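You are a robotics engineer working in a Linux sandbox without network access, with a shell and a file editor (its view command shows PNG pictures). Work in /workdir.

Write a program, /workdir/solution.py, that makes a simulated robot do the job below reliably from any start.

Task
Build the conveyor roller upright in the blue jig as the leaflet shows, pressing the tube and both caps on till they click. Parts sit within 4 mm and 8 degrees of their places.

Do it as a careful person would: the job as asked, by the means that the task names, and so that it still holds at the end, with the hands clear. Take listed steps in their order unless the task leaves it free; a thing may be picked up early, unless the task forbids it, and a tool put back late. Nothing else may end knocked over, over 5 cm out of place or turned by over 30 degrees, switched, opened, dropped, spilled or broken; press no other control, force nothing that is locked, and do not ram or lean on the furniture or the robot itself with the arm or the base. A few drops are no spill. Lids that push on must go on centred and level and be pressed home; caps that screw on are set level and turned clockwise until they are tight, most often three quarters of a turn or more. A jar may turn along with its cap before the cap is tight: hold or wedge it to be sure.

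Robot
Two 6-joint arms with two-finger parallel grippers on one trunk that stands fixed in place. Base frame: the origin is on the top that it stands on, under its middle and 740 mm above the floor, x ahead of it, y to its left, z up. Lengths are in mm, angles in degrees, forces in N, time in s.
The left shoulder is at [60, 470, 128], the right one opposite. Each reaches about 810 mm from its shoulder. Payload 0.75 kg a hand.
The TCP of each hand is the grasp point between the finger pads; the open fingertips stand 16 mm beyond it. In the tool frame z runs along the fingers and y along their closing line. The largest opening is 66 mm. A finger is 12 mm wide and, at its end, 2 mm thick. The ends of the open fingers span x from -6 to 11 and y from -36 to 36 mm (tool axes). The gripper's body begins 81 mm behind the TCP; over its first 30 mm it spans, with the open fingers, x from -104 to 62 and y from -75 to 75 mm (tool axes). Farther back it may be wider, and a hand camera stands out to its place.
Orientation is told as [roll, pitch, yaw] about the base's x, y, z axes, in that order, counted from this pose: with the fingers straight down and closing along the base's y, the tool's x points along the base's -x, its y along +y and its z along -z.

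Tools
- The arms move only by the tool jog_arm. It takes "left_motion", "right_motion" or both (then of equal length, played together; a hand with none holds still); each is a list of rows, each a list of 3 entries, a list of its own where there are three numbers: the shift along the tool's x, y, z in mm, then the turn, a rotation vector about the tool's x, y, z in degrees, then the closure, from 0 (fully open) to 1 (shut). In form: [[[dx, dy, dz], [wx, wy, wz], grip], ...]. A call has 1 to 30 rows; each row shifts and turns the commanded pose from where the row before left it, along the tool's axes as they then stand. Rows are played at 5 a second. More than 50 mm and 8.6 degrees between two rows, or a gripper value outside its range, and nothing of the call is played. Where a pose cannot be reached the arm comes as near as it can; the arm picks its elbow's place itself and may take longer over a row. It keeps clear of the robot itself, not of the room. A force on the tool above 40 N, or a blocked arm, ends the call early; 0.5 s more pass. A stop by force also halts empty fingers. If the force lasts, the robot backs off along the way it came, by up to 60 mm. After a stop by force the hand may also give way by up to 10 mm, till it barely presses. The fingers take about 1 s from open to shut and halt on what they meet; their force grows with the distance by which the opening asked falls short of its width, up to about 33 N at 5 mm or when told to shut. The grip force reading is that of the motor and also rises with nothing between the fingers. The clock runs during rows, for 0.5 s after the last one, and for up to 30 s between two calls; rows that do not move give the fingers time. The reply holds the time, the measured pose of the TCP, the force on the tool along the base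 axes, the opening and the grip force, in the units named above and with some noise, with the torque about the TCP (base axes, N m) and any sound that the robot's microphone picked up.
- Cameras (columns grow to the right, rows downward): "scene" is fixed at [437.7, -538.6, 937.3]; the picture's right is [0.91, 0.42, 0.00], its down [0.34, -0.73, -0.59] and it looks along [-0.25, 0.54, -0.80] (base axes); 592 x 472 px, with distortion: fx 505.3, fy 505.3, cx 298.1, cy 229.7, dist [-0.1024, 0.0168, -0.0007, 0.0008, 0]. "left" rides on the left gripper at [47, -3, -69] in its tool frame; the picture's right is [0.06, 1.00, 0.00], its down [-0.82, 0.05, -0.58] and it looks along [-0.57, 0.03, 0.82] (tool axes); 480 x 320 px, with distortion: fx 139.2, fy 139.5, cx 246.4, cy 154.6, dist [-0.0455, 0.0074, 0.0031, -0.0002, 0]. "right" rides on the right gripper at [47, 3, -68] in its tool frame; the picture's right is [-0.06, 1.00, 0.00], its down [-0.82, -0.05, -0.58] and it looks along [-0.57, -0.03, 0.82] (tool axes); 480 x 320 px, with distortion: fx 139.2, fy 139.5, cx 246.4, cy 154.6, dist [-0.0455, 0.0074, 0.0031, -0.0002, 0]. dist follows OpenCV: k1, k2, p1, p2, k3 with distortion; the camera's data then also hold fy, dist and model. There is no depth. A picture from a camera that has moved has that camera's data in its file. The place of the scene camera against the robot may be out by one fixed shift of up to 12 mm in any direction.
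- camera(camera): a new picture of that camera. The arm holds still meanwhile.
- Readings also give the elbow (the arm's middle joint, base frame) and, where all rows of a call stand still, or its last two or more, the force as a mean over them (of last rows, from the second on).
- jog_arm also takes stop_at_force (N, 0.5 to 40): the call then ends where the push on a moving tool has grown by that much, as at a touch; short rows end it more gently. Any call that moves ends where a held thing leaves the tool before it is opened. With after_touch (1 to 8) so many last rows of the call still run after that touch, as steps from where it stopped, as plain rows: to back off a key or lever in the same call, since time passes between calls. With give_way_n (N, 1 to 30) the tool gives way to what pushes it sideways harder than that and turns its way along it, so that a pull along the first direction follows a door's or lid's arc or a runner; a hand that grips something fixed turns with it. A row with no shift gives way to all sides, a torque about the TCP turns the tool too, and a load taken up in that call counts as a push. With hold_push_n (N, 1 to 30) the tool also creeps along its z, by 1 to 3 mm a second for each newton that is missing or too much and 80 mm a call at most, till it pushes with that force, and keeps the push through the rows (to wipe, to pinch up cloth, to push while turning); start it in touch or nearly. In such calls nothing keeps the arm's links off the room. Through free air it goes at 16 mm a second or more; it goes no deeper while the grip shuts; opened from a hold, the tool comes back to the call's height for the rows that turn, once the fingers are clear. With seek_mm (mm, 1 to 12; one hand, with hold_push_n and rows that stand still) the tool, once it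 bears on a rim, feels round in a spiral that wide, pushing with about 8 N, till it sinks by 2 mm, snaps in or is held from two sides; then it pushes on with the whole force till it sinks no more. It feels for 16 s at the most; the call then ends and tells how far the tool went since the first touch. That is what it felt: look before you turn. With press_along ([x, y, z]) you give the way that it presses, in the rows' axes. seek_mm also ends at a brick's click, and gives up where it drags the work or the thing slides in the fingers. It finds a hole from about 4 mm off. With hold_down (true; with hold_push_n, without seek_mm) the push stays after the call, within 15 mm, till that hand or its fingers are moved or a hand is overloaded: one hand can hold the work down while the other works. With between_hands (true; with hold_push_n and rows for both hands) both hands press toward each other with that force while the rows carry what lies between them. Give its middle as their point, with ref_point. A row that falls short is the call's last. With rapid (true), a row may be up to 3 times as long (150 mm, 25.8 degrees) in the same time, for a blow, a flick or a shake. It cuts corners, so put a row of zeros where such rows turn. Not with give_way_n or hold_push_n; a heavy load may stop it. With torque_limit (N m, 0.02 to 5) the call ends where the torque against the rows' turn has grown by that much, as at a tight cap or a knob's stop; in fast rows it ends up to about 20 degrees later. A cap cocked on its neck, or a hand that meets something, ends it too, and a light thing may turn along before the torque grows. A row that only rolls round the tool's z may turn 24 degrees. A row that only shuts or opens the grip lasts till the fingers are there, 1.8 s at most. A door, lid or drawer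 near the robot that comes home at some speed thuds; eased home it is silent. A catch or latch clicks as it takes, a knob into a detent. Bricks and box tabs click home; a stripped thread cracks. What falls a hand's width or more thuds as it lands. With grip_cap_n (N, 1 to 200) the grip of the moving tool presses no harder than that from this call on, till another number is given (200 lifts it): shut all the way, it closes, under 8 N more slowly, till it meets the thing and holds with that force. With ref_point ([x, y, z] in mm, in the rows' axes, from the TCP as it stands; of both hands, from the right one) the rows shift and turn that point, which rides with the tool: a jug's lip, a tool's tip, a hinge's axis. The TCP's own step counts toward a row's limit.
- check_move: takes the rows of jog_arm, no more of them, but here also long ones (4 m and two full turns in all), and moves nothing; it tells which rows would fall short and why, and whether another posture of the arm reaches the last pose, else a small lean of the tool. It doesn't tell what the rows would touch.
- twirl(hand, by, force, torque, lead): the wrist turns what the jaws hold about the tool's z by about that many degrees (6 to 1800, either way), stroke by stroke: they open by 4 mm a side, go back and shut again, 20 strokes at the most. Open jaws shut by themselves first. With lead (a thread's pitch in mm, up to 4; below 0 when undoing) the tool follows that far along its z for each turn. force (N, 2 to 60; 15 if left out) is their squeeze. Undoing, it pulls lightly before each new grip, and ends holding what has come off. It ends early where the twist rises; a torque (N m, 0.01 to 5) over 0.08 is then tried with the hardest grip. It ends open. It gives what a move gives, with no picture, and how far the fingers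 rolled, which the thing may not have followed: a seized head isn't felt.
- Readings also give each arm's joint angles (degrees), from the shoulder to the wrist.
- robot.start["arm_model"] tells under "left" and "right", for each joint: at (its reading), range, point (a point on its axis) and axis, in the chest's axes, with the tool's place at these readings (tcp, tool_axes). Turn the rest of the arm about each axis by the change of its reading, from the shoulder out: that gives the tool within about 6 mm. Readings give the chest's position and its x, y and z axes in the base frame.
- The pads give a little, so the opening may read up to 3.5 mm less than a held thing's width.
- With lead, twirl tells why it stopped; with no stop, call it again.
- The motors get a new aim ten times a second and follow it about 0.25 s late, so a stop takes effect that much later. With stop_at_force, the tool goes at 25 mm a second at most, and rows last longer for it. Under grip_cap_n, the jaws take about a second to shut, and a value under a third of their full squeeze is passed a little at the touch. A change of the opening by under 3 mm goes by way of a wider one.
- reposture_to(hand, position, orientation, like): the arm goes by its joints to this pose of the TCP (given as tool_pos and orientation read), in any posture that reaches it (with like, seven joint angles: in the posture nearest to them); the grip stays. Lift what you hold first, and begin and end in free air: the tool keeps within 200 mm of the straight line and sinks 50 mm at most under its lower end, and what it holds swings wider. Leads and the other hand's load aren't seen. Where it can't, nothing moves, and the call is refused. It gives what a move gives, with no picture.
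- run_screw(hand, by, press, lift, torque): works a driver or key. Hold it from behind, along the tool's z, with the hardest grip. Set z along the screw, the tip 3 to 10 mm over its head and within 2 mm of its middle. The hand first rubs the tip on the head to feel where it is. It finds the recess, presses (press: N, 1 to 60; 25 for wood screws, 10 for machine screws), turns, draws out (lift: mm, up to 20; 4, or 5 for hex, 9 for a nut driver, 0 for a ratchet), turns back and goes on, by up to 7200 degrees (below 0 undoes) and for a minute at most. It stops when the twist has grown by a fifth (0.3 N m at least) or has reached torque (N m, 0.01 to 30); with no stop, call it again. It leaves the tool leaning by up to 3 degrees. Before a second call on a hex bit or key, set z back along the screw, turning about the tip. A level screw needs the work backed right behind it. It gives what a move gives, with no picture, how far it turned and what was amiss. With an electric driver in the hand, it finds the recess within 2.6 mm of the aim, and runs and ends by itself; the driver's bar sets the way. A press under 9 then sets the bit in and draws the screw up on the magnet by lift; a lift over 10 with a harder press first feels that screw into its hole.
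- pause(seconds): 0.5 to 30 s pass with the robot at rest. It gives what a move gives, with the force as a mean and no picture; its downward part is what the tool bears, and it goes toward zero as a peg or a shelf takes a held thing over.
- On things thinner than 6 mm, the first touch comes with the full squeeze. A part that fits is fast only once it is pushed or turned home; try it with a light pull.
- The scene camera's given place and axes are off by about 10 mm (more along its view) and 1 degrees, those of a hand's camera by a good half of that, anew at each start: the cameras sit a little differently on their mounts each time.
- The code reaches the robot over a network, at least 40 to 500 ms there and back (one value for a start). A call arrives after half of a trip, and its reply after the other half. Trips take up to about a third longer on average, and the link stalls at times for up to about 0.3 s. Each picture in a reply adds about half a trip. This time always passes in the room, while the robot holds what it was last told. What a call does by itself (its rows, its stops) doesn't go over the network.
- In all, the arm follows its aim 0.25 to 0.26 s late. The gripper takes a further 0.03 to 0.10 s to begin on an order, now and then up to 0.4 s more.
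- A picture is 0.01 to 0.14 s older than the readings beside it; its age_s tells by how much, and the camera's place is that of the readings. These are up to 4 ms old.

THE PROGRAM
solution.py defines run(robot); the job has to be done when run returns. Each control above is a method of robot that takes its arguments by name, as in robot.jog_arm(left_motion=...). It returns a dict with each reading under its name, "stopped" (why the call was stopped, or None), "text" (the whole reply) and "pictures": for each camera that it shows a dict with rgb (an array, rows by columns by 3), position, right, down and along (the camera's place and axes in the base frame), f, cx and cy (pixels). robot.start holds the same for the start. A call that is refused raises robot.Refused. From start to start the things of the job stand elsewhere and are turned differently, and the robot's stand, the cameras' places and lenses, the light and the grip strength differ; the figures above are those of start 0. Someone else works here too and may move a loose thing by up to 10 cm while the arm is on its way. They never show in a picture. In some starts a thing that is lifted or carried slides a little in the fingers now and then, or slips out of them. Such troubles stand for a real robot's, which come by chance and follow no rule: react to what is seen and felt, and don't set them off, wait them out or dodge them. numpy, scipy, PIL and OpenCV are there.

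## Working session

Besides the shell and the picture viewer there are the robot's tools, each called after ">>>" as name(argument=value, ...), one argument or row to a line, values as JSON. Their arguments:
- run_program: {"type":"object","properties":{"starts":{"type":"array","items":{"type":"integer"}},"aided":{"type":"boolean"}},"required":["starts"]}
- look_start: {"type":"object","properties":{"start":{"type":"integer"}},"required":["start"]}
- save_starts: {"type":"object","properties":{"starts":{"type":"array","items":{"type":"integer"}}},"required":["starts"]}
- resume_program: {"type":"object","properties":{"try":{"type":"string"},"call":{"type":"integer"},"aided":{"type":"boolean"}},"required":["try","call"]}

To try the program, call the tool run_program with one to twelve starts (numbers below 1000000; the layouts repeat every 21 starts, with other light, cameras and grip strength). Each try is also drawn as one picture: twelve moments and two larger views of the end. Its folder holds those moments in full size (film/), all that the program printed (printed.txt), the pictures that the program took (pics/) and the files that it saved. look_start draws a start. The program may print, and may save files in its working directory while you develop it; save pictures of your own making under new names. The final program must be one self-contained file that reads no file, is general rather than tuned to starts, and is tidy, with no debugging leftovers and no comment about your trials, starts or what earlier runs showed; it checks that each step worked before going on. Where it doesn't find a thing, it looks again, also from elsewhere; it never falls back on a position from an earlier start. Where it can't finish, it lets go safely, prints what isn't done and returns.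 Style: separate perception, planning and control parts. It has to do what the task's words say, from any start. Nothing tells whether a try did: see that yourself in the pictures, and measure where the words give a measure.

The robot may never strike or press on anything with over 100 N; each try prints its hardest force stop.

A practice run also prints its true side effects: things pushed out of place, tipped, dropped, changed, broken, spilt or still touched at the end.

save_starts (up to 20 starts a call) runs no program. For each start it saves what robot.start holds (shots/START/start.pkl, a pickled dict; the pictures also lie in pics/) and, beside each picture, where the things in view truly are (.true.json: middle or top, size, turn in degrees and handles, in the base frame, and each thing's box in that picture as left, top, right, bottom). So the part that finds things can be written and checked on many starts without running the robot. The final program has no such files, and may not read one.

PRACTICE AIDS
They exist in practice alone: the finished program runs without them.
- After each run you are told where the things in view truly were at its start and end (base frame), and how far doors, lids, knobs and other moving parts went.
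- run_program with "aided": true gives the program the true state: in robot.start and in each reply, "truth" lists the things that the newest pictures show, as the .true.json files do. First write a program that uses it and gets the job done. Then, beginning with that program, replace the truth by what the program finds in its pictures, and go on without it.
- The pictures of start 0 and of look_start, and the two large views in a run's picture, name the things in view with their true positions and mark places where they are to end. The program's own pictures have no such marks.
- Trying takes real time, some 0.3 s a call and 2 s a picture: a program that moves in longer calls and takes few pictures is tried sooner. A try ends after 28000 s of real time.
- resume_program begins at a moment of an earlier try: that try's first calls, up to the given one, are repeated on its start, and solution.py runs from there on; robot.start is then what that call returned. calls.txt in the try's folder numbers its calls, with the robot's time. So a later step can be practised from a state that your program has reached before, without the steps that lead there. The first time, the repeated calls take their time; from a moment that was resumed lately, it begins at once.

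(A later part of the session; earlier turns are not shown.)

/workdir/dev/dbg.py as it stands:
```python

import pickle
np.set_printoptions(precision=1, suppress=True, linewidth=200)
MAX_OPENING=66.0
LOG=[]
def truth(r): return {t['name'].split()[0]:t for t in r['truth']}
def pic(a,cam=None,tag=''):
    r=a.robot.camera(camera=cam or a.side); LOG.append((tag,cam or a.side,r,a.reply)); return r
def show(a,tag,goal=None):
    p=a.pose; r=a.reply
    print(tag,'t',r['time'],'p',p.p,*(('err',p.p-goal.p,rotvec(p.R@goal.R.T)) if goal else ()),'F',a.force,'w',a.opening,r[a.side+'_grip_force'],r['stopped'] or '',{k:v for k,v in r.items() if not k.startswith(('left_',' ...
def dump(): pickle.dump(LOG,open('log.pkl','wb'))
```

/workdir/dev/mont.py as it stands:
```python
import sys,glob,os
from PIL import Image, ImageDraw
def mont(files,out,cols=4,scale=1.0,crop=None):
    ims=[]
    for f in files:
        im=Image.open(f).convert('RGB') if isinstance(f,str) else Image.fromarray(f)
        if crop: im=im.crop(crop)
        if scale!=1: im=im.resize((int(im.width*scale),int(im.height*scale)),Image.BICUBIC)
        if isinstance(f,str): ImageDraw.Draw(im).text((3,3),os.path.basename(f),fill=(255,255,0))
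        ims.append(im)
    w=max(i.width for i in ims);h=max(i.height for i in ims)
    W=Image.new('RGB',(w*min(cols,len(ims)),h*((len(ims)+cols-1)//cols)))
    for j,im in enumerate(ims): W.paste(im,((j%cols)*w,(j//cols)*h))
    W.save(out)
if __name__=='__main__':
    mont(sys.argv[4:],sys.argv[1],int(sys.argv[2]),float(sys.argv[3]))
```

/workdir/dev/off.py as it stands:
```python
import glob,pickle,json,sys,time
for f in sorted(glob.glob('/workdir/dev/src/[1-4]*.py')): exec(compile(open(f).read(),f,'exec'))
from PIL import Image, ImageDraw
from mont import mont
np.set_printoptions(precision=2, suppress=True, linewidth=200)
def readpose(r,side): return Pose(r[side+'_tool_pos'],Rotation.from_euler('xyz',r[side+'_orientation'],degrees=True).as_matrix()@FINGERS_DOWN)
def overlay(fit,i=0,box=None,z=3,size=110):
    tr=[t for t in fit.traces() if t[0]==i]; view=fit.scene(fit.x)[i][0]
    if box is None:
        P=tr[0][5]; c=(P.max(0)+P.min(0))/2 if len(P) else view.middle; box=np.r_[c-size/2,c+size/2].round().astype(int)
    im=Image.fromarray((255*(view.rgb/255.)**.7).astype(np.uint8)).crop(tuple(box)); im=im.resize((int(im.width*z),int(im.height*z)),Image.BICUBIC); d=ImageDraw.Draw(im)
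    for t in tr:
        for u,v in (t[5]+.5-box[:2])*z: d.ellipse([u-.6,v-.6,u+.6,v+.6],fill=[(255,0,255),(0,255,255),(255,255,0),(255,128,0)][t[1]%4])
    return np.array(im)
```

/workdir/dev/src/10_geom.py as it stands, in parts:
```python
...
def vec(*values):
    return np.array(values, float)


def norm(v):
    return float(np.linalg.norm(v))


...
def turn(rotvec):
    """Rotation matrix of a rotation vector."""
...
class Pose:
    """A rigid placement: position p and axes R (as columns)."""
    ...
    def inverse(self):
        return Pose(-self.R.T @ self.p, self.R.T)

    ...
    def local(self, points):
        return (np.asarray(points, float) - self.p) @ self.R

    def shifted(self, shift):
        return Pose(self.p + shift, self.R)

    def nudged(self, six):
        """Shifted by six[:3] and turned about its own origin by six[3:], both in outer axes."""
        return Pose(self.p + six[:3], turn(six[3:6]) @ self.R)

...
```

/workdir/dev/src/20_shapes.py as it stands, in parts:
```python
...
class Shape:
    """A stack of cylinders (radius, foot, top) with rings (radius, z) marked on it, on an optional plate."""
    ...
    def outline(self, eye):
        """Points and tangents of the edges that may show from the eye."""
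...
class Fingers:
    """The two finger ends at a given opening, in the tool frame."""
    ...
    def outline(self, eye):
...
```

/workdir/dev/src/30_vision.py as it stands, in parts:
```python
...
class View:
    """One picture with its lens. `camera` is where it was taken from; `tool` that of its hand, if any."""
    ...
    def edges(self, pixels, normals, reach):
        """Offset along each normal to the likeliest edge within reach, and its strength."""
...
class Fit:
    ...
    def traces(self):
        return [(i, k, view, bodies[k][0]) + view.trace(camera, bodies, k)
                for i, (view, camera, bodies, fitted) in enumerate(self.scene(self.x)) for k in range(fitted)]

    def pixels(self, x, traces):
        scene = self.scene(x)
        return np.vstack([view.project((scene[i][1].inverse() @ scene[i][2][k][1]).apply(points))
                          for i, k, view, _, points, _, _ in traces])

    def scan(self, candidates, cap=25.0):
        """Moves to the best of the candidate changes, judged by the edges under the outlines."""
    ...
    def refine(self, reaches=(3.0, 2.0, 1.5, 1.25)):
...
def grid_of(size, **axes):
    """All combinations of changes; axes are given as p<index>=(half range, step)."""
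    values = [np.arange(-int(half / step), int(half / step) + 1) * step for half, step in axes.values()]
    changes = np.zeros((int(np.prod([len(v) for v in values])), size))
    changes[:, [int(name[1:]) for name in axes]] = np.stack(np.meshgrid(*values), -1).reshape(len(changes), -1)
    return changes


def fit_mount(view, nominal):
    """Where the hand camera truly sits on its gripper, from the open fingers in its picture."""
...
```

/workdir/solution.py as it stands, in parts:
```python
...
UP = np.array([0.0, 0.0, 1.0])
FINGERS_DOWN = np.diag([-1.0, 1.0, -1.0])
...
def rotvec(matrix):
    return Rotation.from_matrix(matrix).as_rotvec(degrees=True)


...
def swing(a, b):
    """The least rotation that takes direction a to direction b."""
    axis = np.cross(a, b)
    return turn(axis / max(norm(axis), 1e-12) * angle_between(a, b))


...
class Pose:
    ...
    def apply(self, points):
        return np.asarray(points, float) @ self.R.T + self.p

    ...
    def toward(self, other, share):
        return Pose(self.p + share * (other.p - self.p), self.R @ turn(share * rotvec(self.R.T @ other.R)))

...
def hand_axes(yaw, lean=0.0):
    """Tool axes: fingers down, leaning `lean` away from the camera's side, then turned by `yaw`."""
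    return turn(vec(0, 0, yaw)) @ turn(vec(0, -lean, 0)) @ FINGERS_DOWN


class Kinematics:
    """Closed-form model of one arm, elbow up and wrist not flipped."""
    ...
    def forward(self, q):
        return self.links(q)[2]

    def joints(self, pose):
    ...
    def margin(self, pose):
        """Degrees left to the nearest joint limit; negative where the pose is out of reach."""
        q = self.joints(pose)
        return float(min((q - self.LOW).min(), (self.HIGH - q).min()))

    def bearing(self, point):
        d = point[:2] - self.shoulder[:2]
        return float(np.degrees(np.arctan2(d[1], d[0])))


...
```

View /workdir/pics/a.png

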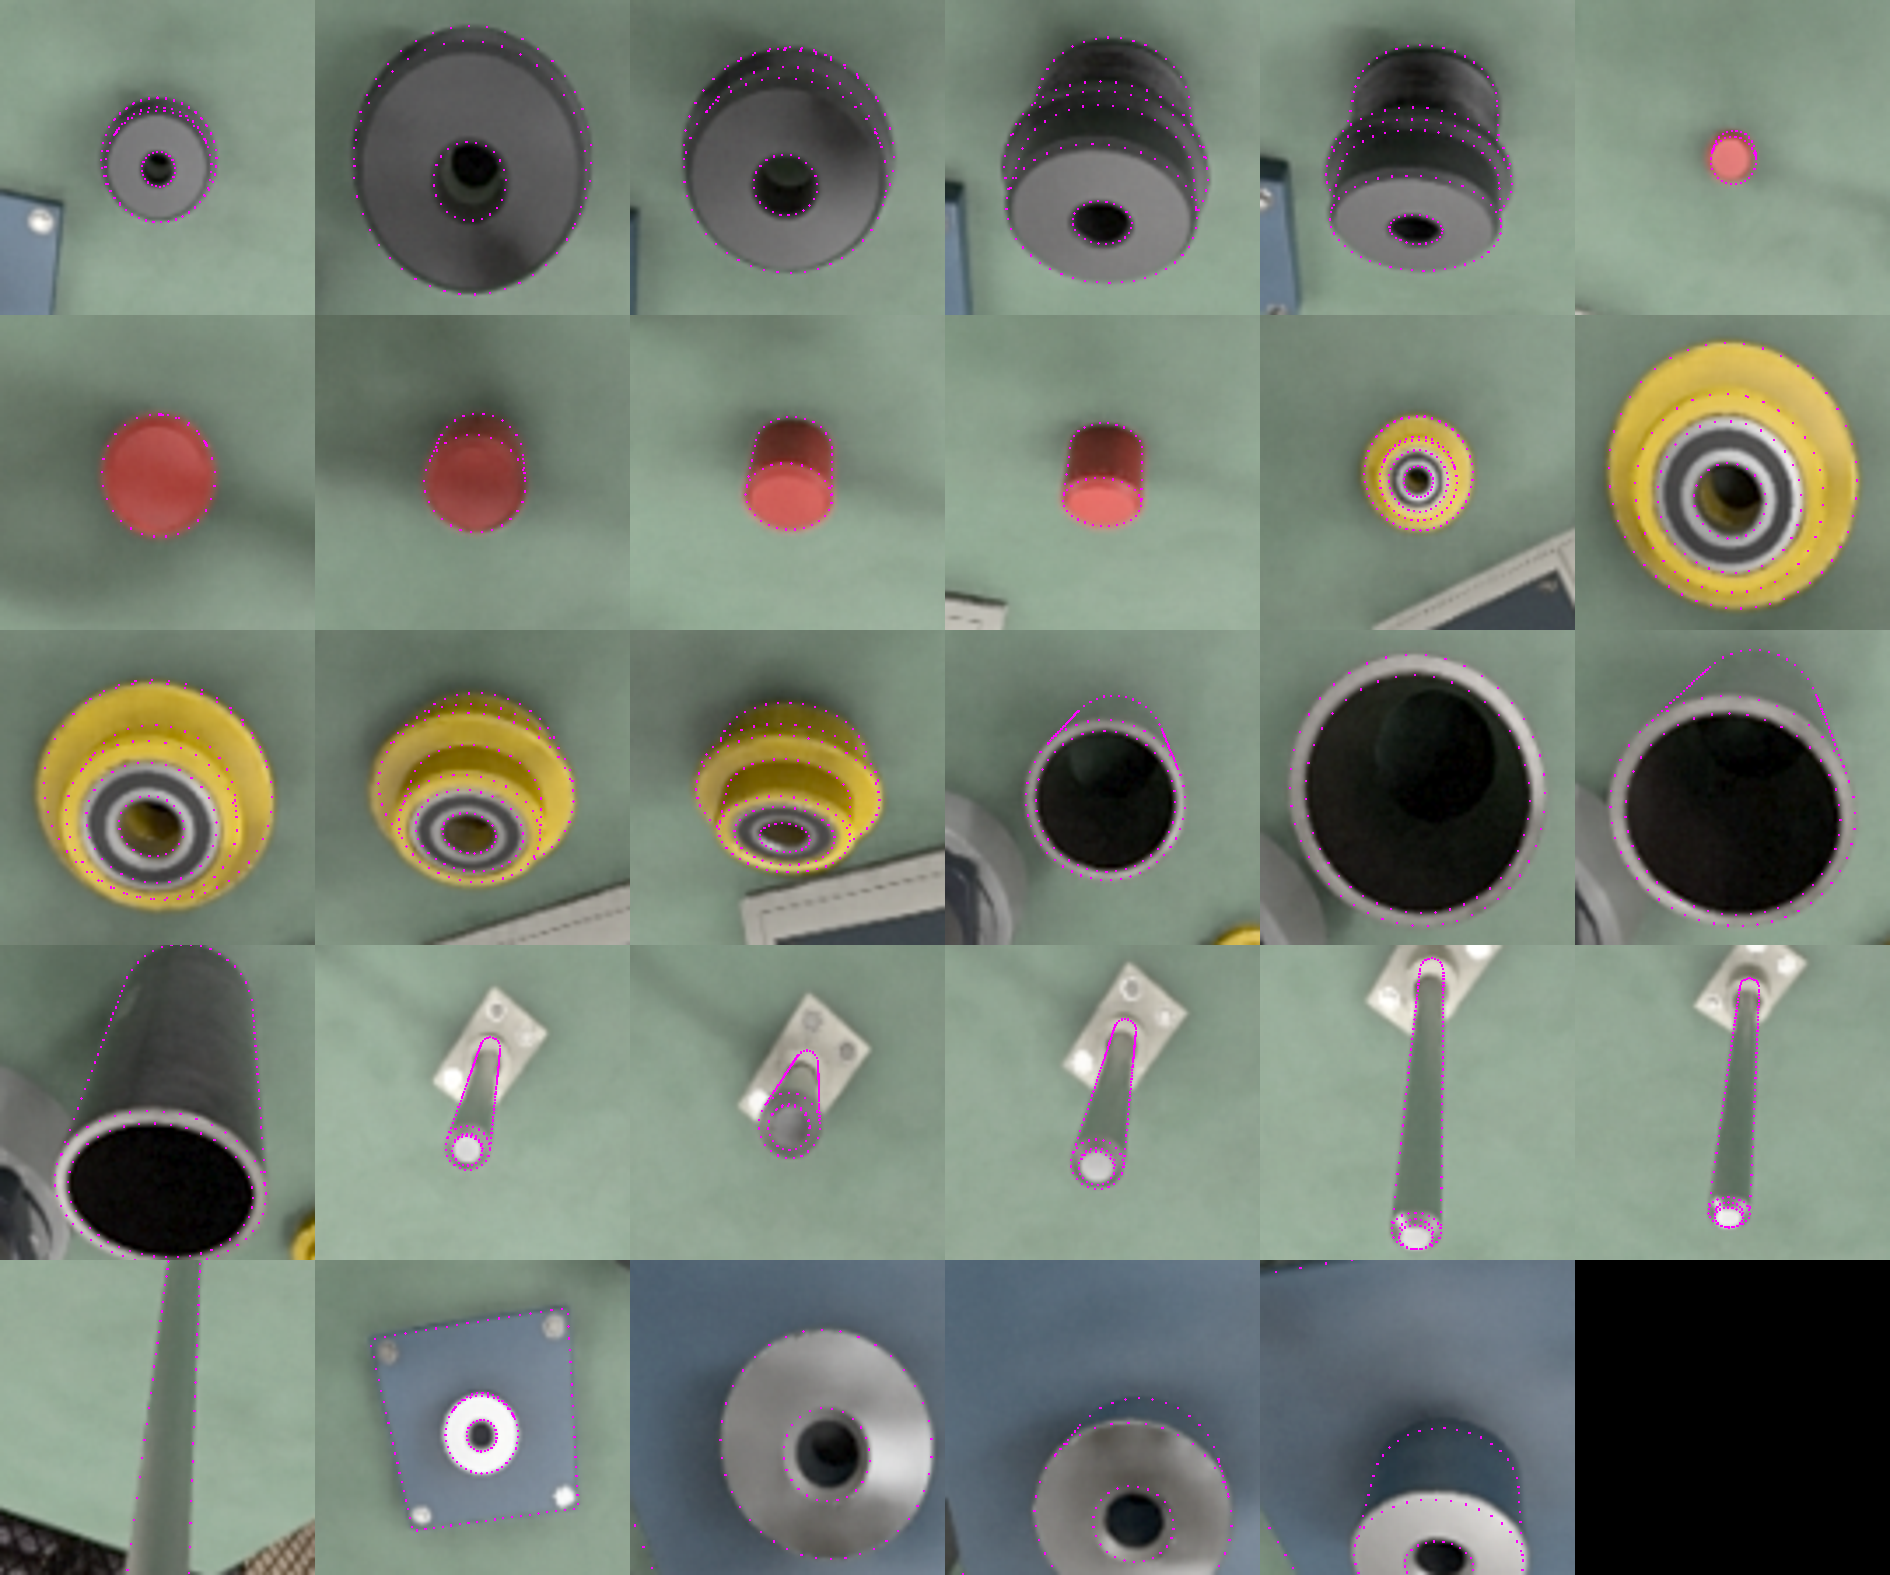

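```bash
cd /workdir/dev; cat > dims.py <<'EOF'
from off import *
from scipy.optimize import least_squares
def fit_dims(views,build,g0,sg,pose0,mount,names,rounds=(2.5,2,1.5,1.2,1.0,1.0),slack=(.4,.25)):
    g=np.array(g0,float); n=len(g); x=np.zeros(6+6*len(views))
    def scene_for(S):
        def scene(x):
            out=[]
            for i,v in enumerate(views):
                tool=v.tool.nudged(np.r_[0,0,0,x[3:6]]+x[6+6*i:12+6*i]); out.append((v,tool@mount,[(S,pose0.shifted(x[:3])),(v.fingers,tool)],1))
            return out
        return scene
    spread=np.r_[10,10,5,2,2,2,np.tile([slack[0]]*3+[slack[1]]*3,len(views))]
    f=Fit(scene_for(build(*g)),spread).scan(grid_of(len(x),p0=(16,1),p1=(16,1))).refine()
    for reach in rounds:
        S=build(*g); f.scene=scene_for(S); tr=f.traces(); off,st=np.hstack([t[2].edges(t[5],t[6],reach) for t in tr]); N=np.vstack([t[6] for t in tr]); base=np.vstack([t[5] for t in tr])
        J=[((f.pixels(f.x+.01*e,tr)-base)*N).sum(1)/.01 for e in np.eye(len(x))]
        for e in np.eye(n):
            S2=build(*(g+1e-4*e)); tr2=[]
            for t in tr:
                eye=f.scene(f.x)[t[0]][2][0][1].local(f.scene(f.x)[t[0]][1].p); A=S.outline(eye)[0]; B=S2.outline(eye)[0]
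                if len(A)!=len(B): B=A
                idx=np.linalg.norm(t[4][:,None]-A[None],axis=2).argmin(1); tr2.append(t[:4]+(B[idx],)+t[5:])
            J.append(((f.pixels(f.x,tr2)-base)*N).sum(1)/1e-4)
        J=np.array(J).T; sp=np.r_[spread,sg]; cur=np.r_[f.x,g-g0]; step=np.zeros(len(sp))
        for w in (1,.6,.4,.3,.3):
            W=(st>4)/.3**2/(1+((off-J@step)/(w*reach))**2)**2; H=J.T@(W[:,None]*J)+np.diag(sp**-2.); step=np.linalg.solve(H,J.T@(W*off)-cur/sp**2)
        f.x=f.x+step[:len(x)]; g=g+step[len(x):]
    f.scene=scene_for(build(*g)); f.refine((1.25,)); err=np.sqrt(np.diag(np.linalg.inv(H)))[len(x):]
    print(' '.join(f'{a}={b:.2f}({c:.2f})' for a,b,c in zip(names.split(),g,err)),f.x[:6],float(f.support[0]))
    return f
EOF
cat > t9.py <<'EOF'
from dims import *
L=pickle.load(open('/workdir/runs/005_start1/log.pkl','rb'))
d=pickle.load(open('/workdir/shots/1/start.pkl','rb')); nominal=readpose(d,'left').inverse()@View(d['pictures']['left']).camera
V={}
for tag,c,r,j in L:
    v=View(r['pictures'][c]); v.tool=v.camera@nominal.inverse(); v.fingers=Fingers(j['left_gripper_width']); V.setdefault(tag,[]).append(v)
mount,_=fit_mount(V['red'][1],nominal)
pos=dict(black=(244,333),red=(404,279),yellow=(182,-23),roller=(89,80),steel=(488,375),jig=(237,201))
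P=lambda t:Pose(np.r_[pos[t],0],turn(vec(0,0,45)))
F=[]
F.append(fit_dims(V['black'][1:],lambda a,b,c,d,e,f,g,h:Shape([(a,0,b),(c,b,d),(e,d,f),(g,f,46)],[(h,46)]),[22,27,24.9,31,21.8,44.6,20.6,6.8],[2,3,.3,3,1,1,1,1],P('black'),mount,'rfoot zc0 rc zc1 rsp zsp rtop rh'))
F.append(fit_dims(V['red'][1:],lambda a,b,c:Shape([(a,0,b),(c,b,20)]),[10.5,19,9.3],[1,1,1],P('red'),mount,'r z rtop'))
F.append(fit_dims(V['yellow'][1:],lambda a,b,c,d,e,f,g,h,i,j:Shape([(a,0,b),(c,b,d),(e,d,j)],[(f,28),(g,28),(h,28),(i,28)]),[21.5,12,24.9,16,17.1,6.7,8.7,11.8,13.8,27.5],[2,3,.3,3,1,1,1,1,1,1],P('yellow'),mount,'rsp zf0 rf zf1 rhub r1 r2 r3 r4 zhub'))
F.append(fit_dims(V['roller'],lambda a,b:Shape([(a,0,100)],[(b,100)]),[24.9,22.1],[.3,1],P('roller'),mount,'ro ri'))
F.append(fit_dims(V['jig'],lambda a,b,c,d,e,f,g:Shape([(a,b,c)],[(d,c),(e,c-g)],(f,f,b)),[20.1,12,41,8.2,6.3,55,2],[1,2,3,1,1,2,1],P('jig'),mount,'rb zp zb rch rbore half dch'))
F.append(fit_dims(V['steel'][:5],lambda a,b,c,d,e,f,g,h:Shape([(a,e,b),(c,b,201),(d,f,e)],[],(g,h,f)),[6,198,4.1,12,36,6,28,20],[.3,2,1,3,6,2,5,5],P('steel'),mount,'r zch rtip rholder zholder zpl a b'))
mont([overlay(f,i,z=4.5,size=100) for f in (F[0],F[2],F[4],F[5]) for i in range(4)],'/workdir/pics/a.png',4)
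EOF
time python3 t9.py
```

```text
rfoot=22.56(0.15) zc0=28.40(0.18) rc=24.85(0.10) zc1=32.02(0.13) rsp=21.45(0.09) zsp=44.16(0.08) rtop=19.41(0.09) rh=6.80(0.05) [-3.12 -2.97  1.69  0.68  2.04  0.76] 0.8067114093959732
r=10.38(0.07) z=19.99(0.09) rtop=10.40(0.07) [-2.12 -2.8  -0.42  0.92  1.88  0.96] 0.8587896253602305
rsp=21.37(0.23) zf0=11.34(0.30) rf=25.52(0.14) zf1=17.10(0.12) rhub=18.33(0.10) r1=6.34(0.05) r2=8.77(0.06) r3=11.89(0.07) r4=13.81(0.08) zhub=27.59(0.09) [-5.5  -4.71  0.83  1.82  0.77  0.67] 0.7402452619843924
ro=24.56(0.12) ri=21.52(0.11) [-5.89 -3.99  2.93  1.67  0.2   1.27] 0.8365384615384616
rb=19.41(0.08) zp=13.02(0.69) zb=42.35(0.64) rch=7.97(0.05) rbore=6.30(1.00) half=53.49(0.20) dch=2.00(1.00) [-4.2  -2.67  3.44  1.06  1.19  1.29] 0.8430717863105175
r=5.82(0.04) zch=198.57(0.13) rtip=3.38(0.03) rholder=11.42(0.11) zholder=32.26(1.26) zpl=4.98(1.53) a=25.26(0.23) b=19.55(0.22) [-0.52 -1.8   1.52 -0.22  0.98  1.31] 0.6985018726591761
real	0m6.890s
user	0m9.243s
sys	0m0.467s
```

View /workdir/pics/a.png

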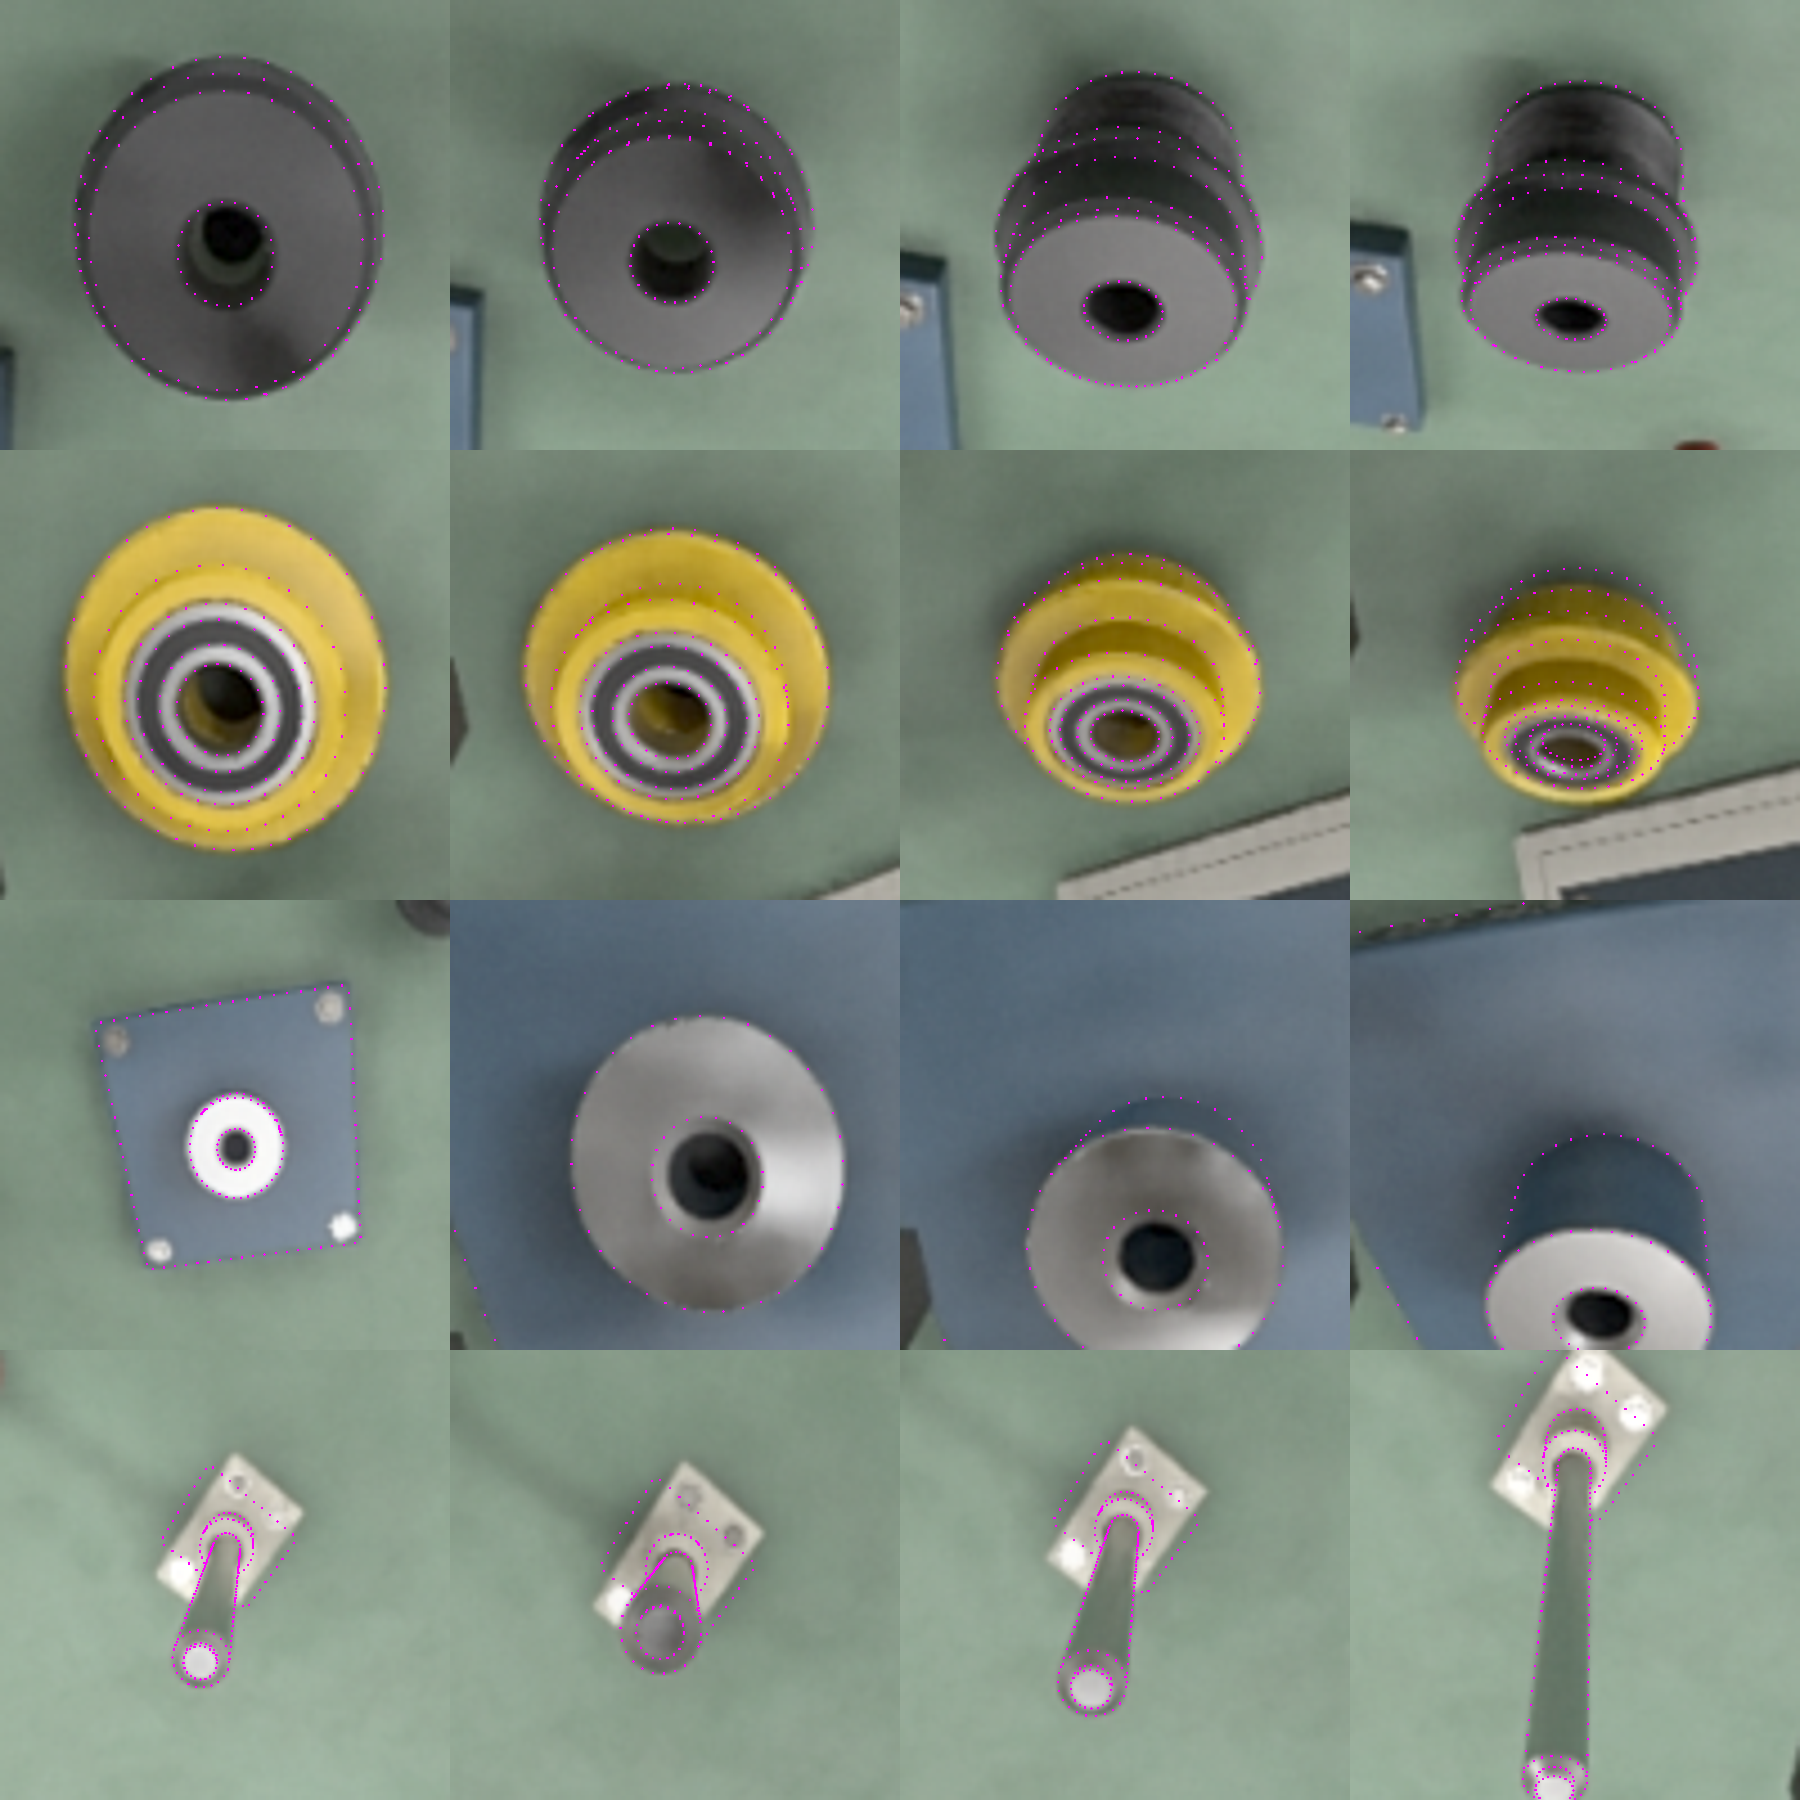

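```bash
cd /workdir/dev; cat >> src/20_shapes.py <<'EOF'

MAX_OPENING = 66.0
FINGERTIP = 16.0         # beyond the TCP
PAD_X = 2.5              # middle of the pads, along the tool's x

JIG = Shape([(20, 12, 42)], [(8.2, 42)], (55, 55, 12))
HOLDER = Shape([(11.7, 5, 32)], [], (20, 30, 5))
SPINDLE = Shape([(3.5, 0, 2.5), (6, 2.5, 192.5), (3.5, 192.5, 195)])
PULLEY = Shape([(22.8, 0, 28), (25, 28, 32), (21.6, 32, 44), (19.6, 44, 46)], [(6.8, 46)])
TUBE = Shape([(25, 0, 100)], [(21.9, 100)])
BEARING_CAP = Shape([(21.3, 0, 12), (25, 12, 17), (18, 17, 27.7)], [(6.3, 28), (8.6, 28), (11.7, 28), (13.6, 28)])
SPINDLE_CAP = Shape([(10.5, 0, 20)])

EOF
cat > src/50_arm.py <<'EOF'

# ---------------------------------------------------------------------------------------------
# Control: moving an arm with soft, sticky joints
# ---------------------------------------------------------------------------------------------

class Friction:
    """Belief about each joint's dead band: its middle (reading minus command) and its half width.

    Outside the band a joint follows its command; inside, it only creeps toward the middle.
    """

    USUAL = vec(0.2, 1.0, 0.6, 0.2, 0.35, 0.3)
    CREEP = vec(0.16, 0.06, 0.14, 0.22, 0.2, 0.2)      # share of the way per second
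    WANDER = vec(1.0, 3.0, 2.0, 1.0, 1.5, 1.0)         # how much a change of posture shifts the middle
    STILL = vec(0.02, 0.05, 0.05, 0.05, 0.05, 0.1)     # errors that are let be

    def __init__(self):
        self.middles = np.arange(-4, 4.01, 0.04)[None, None, :]
        scales = np.exp(np.linspace(-0.8, 0.8, 11))
        self.widths = self.USUAL[:, None, None] * scales[None, :, None]
        self.width_prior = np.exp(-0.5 * (np.log(scales) / 0.3) ** 2)[None, :, None]
        self.reset(0.3)

    def reset(self, spread):
        self.belief = np.tile(self.width_prior * np.exp(-0.5 * (self.middles / spread) ** 2), (6, 1, 1))
        self.belief /= self.belief.sum((1, 2), keepdims=True)

    def response(self, pull, seconds):
        held = np.clip(pull, -self.widths, self.widths)
        return pull - held * np.exp(-self.CREEP * seconds)[:, None, None]

    def learn(self, before, old_command, waited, command, after, travelled):
        """Takes in that the joints went from `before` to `after`, the tool having come `travelled` mm."""
        fresh = 1 - np.exp(-travelled / 400 - 0.01)
        for j in range(6):
            blurred = cv2.GaussianBlur(self.belief[j], (0, 1), (0.03 + 0.0008 * travelled * self.WANDER[j]) / 0.04, sigmaY=0.01)
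            self.belief[j] = (1 - fresh) * blurred + fresh * blurred.sum(0) * self.width_prior[0] / self.width_prior.sum()
        q = before[:, None, None]
        if travelled < 15:
            q = q + self.response(old_command[:, None, None] + self.middles - q, waited)
        q = q + self.response(command[:, None, None] + self.middles - q, 1.0)
        self.belief = self.belief / (1 + ((q - after[:, None, None]) / (0.16 if travelled < 15 else 0.3)) ** 2) ** 3 + 1e-12
        self.belief /= self.belief.sum((1, 2), keepdims=True)

    @property
    def middle(self):
        return (self.belief * self.middles).sum((1, 2))

    def command(self, goal, now):
        """Joint command that should bring the joints from `now` to `goal`."""
        width, way = (self.belief * self.widths).sum((1, 2)), goal - now
        lead = np.minimum(np.maximum(abs(way) - self.STILL, 0) * (1 / self.CREEP - 1), width * (1 - self.CREEP))
        return goal + np.sign(way) * lead - self.middle


class Arm:
    """Moves one arm to poses as its joints read them."""

    def __init__(self, robot, side):
        self.robot, self.side = robot, side
        self.reply = robot.start
        self.kin = Kinematics(self.reply["arm_model"][side], vec(0, 0, self.reply["chest position"][2]))
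        self.friction = Friction()
        self.sent = self.pose                # the pose last commanded
        self.closure = 0.0

    @property
    def pose(self):
        angles = self.reply[self.side + "_orientation"]
        return Pose(self.reply[self.side + "_tool_pos"],
                    Rotation.from_euler("xyz", angles, degrees=True).as_matrix() @ FINGERS_DOWN)

    @property
    def opening(self):
        return float(self.reply[self.side + "_gripper_width"])

    @property
    def force(self):
        return np.array(self.reply.get(self.side + "_mean force", self.reply[self.side + "_contact_force"]))

    def jog(self, rows, **options):
        self.reply = self.robot.jog_arm(**{self.side + "_motion": rows}, **options)
        return self.reply["stopped"]

    def play(self, poses, rest=0, **options):
        """Commands the poses, one a row. Returns why the arm stopped early, or None."""
        rows, last = [], self.sent
        for pose in poses:
            step = last.inverse() @ pose
            rows.append([step.p.tolist(), rotvec(step.R).tolist(), self.closure])
            last = pose
        rows += [[[0, 0, 0], [0, 0, 0], self.closure]] * rest
        for first in range(0, len(rows), 30):
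            stopped = self.jog(rows[first:first + 30], **options)
            if stopped:
                self.resync()
                return stopped
        self.sent = last
        return None

    def resync(self):
        """After a call that moved the command by itself, takes the command to be where the arm is."""
        self.sent = self.pose
        self.friction.reset(1.0)

    def move(self, goals, speed=25.0, learn=True, **options):
        """Goes through the poses in straight lines, at `speed` mm a row."""
        last, poses, travelled = self.pose, [], 0.0
        began, old_command = self.reply["time"], self.kin.joints(self.sent)
        before = q = self.kin.joints(last)
        for goal in goals:
            length = max(norm(goal.p - last.p), norm(rotvec(last.R.T @ goal.R)) * speed / 6.0, 1e-6)
            count = int(np.ceil(length / speed))
            for i in range(count):
                before, q = q, self.kin.joints(last.toward(goal, (i + 1) / count))
                poses.append(self.kin.forward(self.friction.command(q, before)))
            last, travelled = goal, travelled + length
        stopped = self.play(poses, **options)
        if learn and not stopped:
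            waited = max(self.reply["time"] - began - 0.2 * len(poses) - 0.9, 0)
            self.friction.learn(before, old_command, waited, self.kin.joints(self.sent), self.kin.joints(self.pose), travelled)
        return stopped

    def settle(self, goal, within=0.6, point=(0, 0, 0), tries=6):
        """Brings a point that rides with the tool to where it is with the tool at the goal."""
        for _ in range(tries):
            miss = self.pose.apply(point) - goal.apply(point)
            if norm(miss[:2]) < within and abs(miss[2]) < 2 * within and norm(rotvec(self.pose.R.T @ goal.R)) < within:
                return True
            if self.move([goal], speed=12.0):
                return False
        return False

    def relax(self):
        """Takes the strain off the joints, so that they don't creep."""
        self.move([self.pose])

    def grip(self, opening, **options):
        self.closure = float(np.clip(1 - opening / MAX_OPENING, 0, 1))
        return self.play([], rest=1, **options)

EOF
sed -i '/^MAX_OPENING/d' dbg.py
cat > e4.py <<'EOF'
from PIL import Image, ImageDraw
N=[0]
def overlay(fit,name,i=0,z=3):
    tr=[t for t in fit.traces() if t[0]==i]; view=fit.scene(fit.x)[i][0]; box=(140,0,350,210)
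    im=Image.fromarray((255*(view.rgb/255.)**.7).astype(np.uint8)).crop(box); im=im.resize((int(im.width*z),int(im.height*z)),Image.BICUBIC); d=ImageDraw.Draw(im)
    for t in tr:
        for u,v in (t[5]+.5-box[:2])*z: d.ellipse([u-.6,v-.6,u+.6,v+.6],fill=[(255,0,255),(0,255,255),(255,255,0),(255,128,0)][t[1]%4])
    N[0]+=1; im.save(f'ov_{N[0]:02d}_{name}.png')
def run(robot):
    T=truth(robot.start); a=Arm(robot,'left')
    nominal=a.pose.inverse()@View(robot.start['pictures']['left']).camera
    st=dict(mount=nominal,err=np.zeros(3))
    def look(tag=''):
        r=pic(a,tag=tag); v=View(r['pictures']['left']); v.tool=v.camera@nominal.inverse(); v.fingers=Fingers(a.opening); v.truth=truth(r); return v
    def tr(name):
        t=truth(a.reply).get(name); print('     truth',name,t and (t['centre'],t['tilt']))
    def read(p): return Pose(p.p,turn(-st['err'])@p.R)
    def true(p): return Pose(p.p,turn(st['err'])@p.R)
    def measure(bodies,tag,n=1,held=None,scan=14,tilt=1.5):
        v=look(tag)
        def scene(x):
            tool=true(v.tool).nudged(np.r_[0,0,0,x[3:6]]); b=[(s,p.shifted(x[:3])) for s,p in bodies]
            return [(v,tool@st['mount'],b+[(v.fingers,tool)]+([(held[0],tool@held[1])] if held else []),n)]
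        f=Fit(scene,[8,8,5,tilt,tilt,.01]).scan(grid_of(6,p0=(scan,1),p1=(scan,1))).refine(); st['err']=st['err']+f.x[3:6]
        print('  measure',tag,f.x,f.error,{int(k):round(float(s),2) for k,s in f.support.items()},'err',st['err']); overlay(f,tag)
        return [(s,p.shifted(f.x[:3])) for s,p in bodies],v
    def inhand(v,shape,H,tag):
        g=-H.local([0,0,0])
        def pose(x): return H.nudged(np.r_[x[:3]+H.p*0+(turn(x[3:6])@H.p-H.p),x[3:6]])
        f=Fit(lambda x:[(v,st['mount'],[(shape,pose(x)),(v.fingers,Pose())],1)],[2,.5,3,1.5,3,.01]).scan(grid_of(6,p0=(3,1),p2=(4,1))).refine()
        H=pose(f.x); print('  inhand',tag,f.x,f.error,float(f.support[0]),'H',H.p,H.axis); overlay(f,tag+'_held'); return H
    def glide(goal,point,step=5,**kw):
        p0=a.pose; n=int(np.ceil(norm(goal.p-p0.p)/step))
        for i in range(n):
            g=Pose(goal.p+UP*(p0.p[2]-goal.p[2])*(1-(i+1)/n),goal.R); s=a.move([g],**kw); show(a,'    glide',g)
            if s or a.pose.p[2]-g.p[2]>7: return 'blocked'
    jig=Pose([237,201,0],turn(vec(0,0,45))); J=jig
    for name,shape,zg,seat,entry in (('steel',SPINDLE,150,12,42),('black',PULLEY,49.5,42,207),('roller',TUBE,91,74,207),('yellow',BEARING_CAP,34.5,162,207),('red',SPINDLE_CAP,21,192,207)):
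        print('=====',name)
        c=np.array(T[name]['centre']); foot=Pose([c[0],c[1],T[name]['foot_top_z'][0]]); yaw=a.kin.bearing(c); R=hand_axes(yaw); top=foot.p[2]+shape.height
        at=lambda z,f=None:Pose((f or foot).p+UP*z-R[:,0]*PAD_X,R)
        hi=Pose(np.r_[a.pose.p[:2],max(270,a.pose.p[2])],a.pose.R); over=at(max(250-foot.p[2],shape.height+60))
        while a.kin.margin(over)<0: over=over.shifted(-10*UP)
        a.move([hi,over,at(shape.height+60)])
        if name=='steel': st['mount'],s=fit_mount(look(),nominal); print('mount',st['mount'].p,s)
        extra=[(HOLDER,Pose([c[0],c[1],0],turn(vec(0,0,45))))] if name=='steel' else []
        b,v=measure([(shape,foot)]+extra,name+'1',1+len(extra)); foot=b[0][1]
        g=read(at(shape.height+28)); a.move([g]); a.settle(g); show(a,'hover',g)
        b,v=measure(b,name+'2',len(b),scan=4,tilt=1); foot=b[0][1]
        g=read(at(shape.height+28)); a.settle(g); g=read(at(zg)); a.move([g],speed=10); show(a,'down',g); a.settle(g); show(a,'down',g)
        b,v=measure(b,name+'3',len(b),scan=3,tilt=1); foot=b[0][1]; g=read(at(zg)); a.settle(g); a.relax(); show(a,'down',g)
        H=true(a.pose).inverse()@foot
        a.grip(0); show(a,'grip'); a.play([],rest=3); show(a,'grip'); tr(name)
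        if name=='steel': 
            for i in range(8): g=g.shifted(5*UP); a.move([g]); show(a,'  pull',g)
        a.move([g.shifted(40*UP)],speed=10); show(a,'lifted'); H=inhand(look('lift'),shape,H,name); tr(name)
        R=hand_axes(a.kin.bearing(jig.p))
        def place(p,axis=UP):
            Rd=swing(R@H.axis,axis)@R; return read(Pose(p-Rd@H.p,Rd))
        high=entry+15; off=R[:,0]*(0 if name=='steel' else -45)
        mid=Pose(np.r_[a.pose.p[:2]*.8+.2*jig.p[:2],zg+max(high,110)],a.pose.R)
        while a.kin.margin(mid)<0: mid=mid.shifted(-10*UP)
        a.move([mid,place(jig.p+UP*max(high,110)+off),place(jig.p+UP*high+off)],speed=20); show(a,'at jig')
        stack=[(JIG,J)]+[(s,J.shifted(z*UP)) for s,z in ((SPINDLE,12),(PULLEY,42),(TUBE,74),(BEARING_CAP,162))][:['steel','black','roller','yellow','red'].index(name)]
        b,v=measure(stack,name+'_jig',len(stack),(shape,H),scan=8); J=b[0][1]; H=inhand(v,shape,H,name+'_jig'); tr('steel')
        g=place(J.p+UP*(entry+10)); a.move([g],speed=10); a.settle(g,point=H.p); a.relax(); show(a,'aligned',g)
        b,v=measure(b,name+'_aligned',len(b),(shape,H),scan=2,tilt=.5); J=b[0][1]
        g=place(J.p+UP*(entry+10)); a.settle(g,point=H.p)
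        r=glide(place(J.p+UP*(entry-15)),H.p); look('in'); tr(name); tr('steel')
        if r: print('BLOCKED'); break
        if name=='black':
            r=glide(place(J.p+UP*(207-70-zg)),H.p,12); look('in')
        else:
            if name!='red': r=glide(place(J.p+UP*(seat+16)),H.p,15) if name=='roller' else None; look('in'); r=glide(place(J.p+UP*seat),H.p); tr(name)
            for f in ((6,) if name=='steel' else (10,18,28)):
                a.play([],rest=10,hold_push_n=f); print(a.reply['text'].split('chest axes')[1][55:]); show(a,f'push {f}'); print('   foot z',(true(a.pose)@H).p[2]-J.p[2]); look('push'); tr(name)
            a.resync(); a.jog([[[0,0,-4],[0,0,0],a.closure]]); show(a,'ease')
        a.grip(66); show(a,'open'); a.resync()
        a.move([Pose(np.r_[a.pose.p[:2],270],a.pose.R)],speed=12); look('after'); tr(name); tr('steel')
        dump()
    pic(a,'scene'); dump()
EOF
cat src/[1-5]*.py dbg.py e4.py > ../solution.py
```

```text
(no output)
```

>>> run_program(
  starts=[1],
  aided=true,
)

```text
start 1: the program ran to its end; ended at 352 s after 271 calls; force stops 0; side effects: none; picture: runs/007_start1/film.png
truly, at the start (base frame, mm): steel spindle middle [488.0, 375.0, 104.0], turned -135.0 degrees; black drive pulley middle [244.0, 333.0, 23.0], turned -147.0 degrees; roller tube middle [89.0, 80.0, 50.0], turned -128.0 degrees; yellow bearing cap middle [182.0, -23.0, 14.0], turned 94.0 degrees; red spindle cap middle [404.0, 279.0, 10.0], turned -70.0 degrees
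truly, at the end (base frame, mm): steel spindle middle [237.0, 200.0, 110.0], turned -178.0 degrees; black drive pulley middle [237.0, 201.0, 65.0], turned 179.0 degrees; roller tube middle [237.0, 201.0, 124.0], turned -98.0 degrees; yellow bearing cap middle [158.0, 29.0, 14.0], turned 110.0 degrees; red spindle cap middle [237.0, 198.0, 201.0], turned -98.0 degrees; leaflet middle [396.0, -26.0, 133.0], turned -134.0 degrees
 [405.8 274.6  19.7] F [ 1.1 -0.6 -0.4] w 19.4 32.3  
grip t 307.8 p [405.8 274.5  19.8] F [ 1.2 -0.3  0.2] w 19.4 32.8  
     truth red ([404.0, 279.0, 10.0], 0)
lifted t 309.5 p [404.7 274.9  63.6] F [-1.5  1.3 -5.7] w 19.4 32.7  
  inhand red [ 0.1 -0.3  0.4  0.2 -0.6 -0. ] [0.3 0.2 0.5 0.9 0.8 0. ] 0.8709677419354839 H [ 3.  -0.1 21.8] [ 0.  0. -1.]
     truth red ([403.0, 279.0, 54.0], 0)
at jig t 314.9 p [259.5 170.4 246.3] F [ 1.6 -1.   1.1] w 19.4 33.1  
  measure red_jig [ 0.7 -0.1 -0.2  0.8 -0.1  0. ] [0.2 0.2 0.7 0.1 0.1 0. ] {0: 0.62, 1: 0.45, 4: 0.26} err [2.5 2.7 0. ]
  inhand red_jig [-0.1 -0.1  0.  -0.1  0.2 -0. ] [0.3 0.2 0.5 0.9 0.8 0. ] 0.8709677419354839 H [ 3.  -0.2 21.8] [ 0.  0. -1.]
     truth steel ([238.0, 201.0, 110.0], 1)
aligned t 325.6 p [236.9 196.4 235.5] err [ 0.1  0.8 -0.2] [ 0.1  0.  -0. ] F [ 2.1 -2.8  1.8] w 19.4 33.5  
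  measure red_aligned [-0.2 -2.4 -2.3  0.3  0.3 -0. ] [0.3 0.3 1.1 0.2 0.2 0. ] {0: 0.52, 3: 0.24, 4: 0.25} err [2.8 3.  0. ]
    glide t 329.6 p [236.4 193.4 228. ] err [-0.3  0.2 -0.1] [-0.  0. -0.] F [ 3.  -4.   4.3] w 19.4 32.6  
    glide t 330.7 p [237.  192.7 224.1] err [ 0.3 -0.5  1. ] [-0.1 -0.1 -0. ] F [ 1.8 -2.   3.8] w 19.4 32.8  
    glide t 331.8 p [236.8 193.6 220.3] err [0.1 0.4 2.1] [ 0.1 -0.1 -0. ] F [ 1.7 -2.4  3.7] w 19.4 33.2  
    glide t 332.9 p [237.  192.7 212.4] err [ 0.3 -0.5 -0.9] [ 0.1  0.2 -0. ] F [-0.2 -0.4  5.3] w 19.4 32.9  
    glide t 333.9 p [236.6 193.1 212.3] err [-0.1 -0.1  3.9] [-0.6 -0.3  0.1] F [ 3.4 -5.1  8.9] w 19.4 33.2  
     truth red ([237.0, 200.0, 202.0], 1)
     truth steel ([237.0, 201.0, 110.0], 1)
.0001, 1.0]]
heard: snap
push 10 t 337.4 p [236.8 193.1 211.1] F [ 2.6 -4.2 13. ] w 19.4 32.8  {'heard': 'snap'}
   foot z 194.6634756550997
     truth red ([237.0, 199.0, 201.0], 2)
.0001, 1.0]]
push 18 t 340.8 p [237.4 192.2 211.3] F [ 1.9 -3.  21.3] w 19.4 33.3  
   foot z 194.8052676767585
     truth red ([238.0, 198.0, 201.0], 1)
.0002, 1.0]]
push 28 t 344.3 p [238.9 189.8 200.9] F [ 1.2 -2.6 27.6] w 19.4 33.0  
   foot z 184.3692560110754
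     truth red ([239.0, 196.0, 201.0], 2)
ease t 345.9 p [238.5 191.1 199.5] F [-1.2  2.2 18.3] w 19.2 32.5  
open t 348.9 p [238.6 191.  199.6] F [ 0.7 -1.4  1.5] w 65.8 0.1  {'left hand out of reach, approached as far as the arm can': "row 1 (row 1: the arm can't take that pose from this posture; short by 0.0 mm and 3.0 degrees)"}
     truth red ([237.0, 198.0, 201.0], 1)
     truth steel ([237.0, 200.0, 110.0], 1)
```

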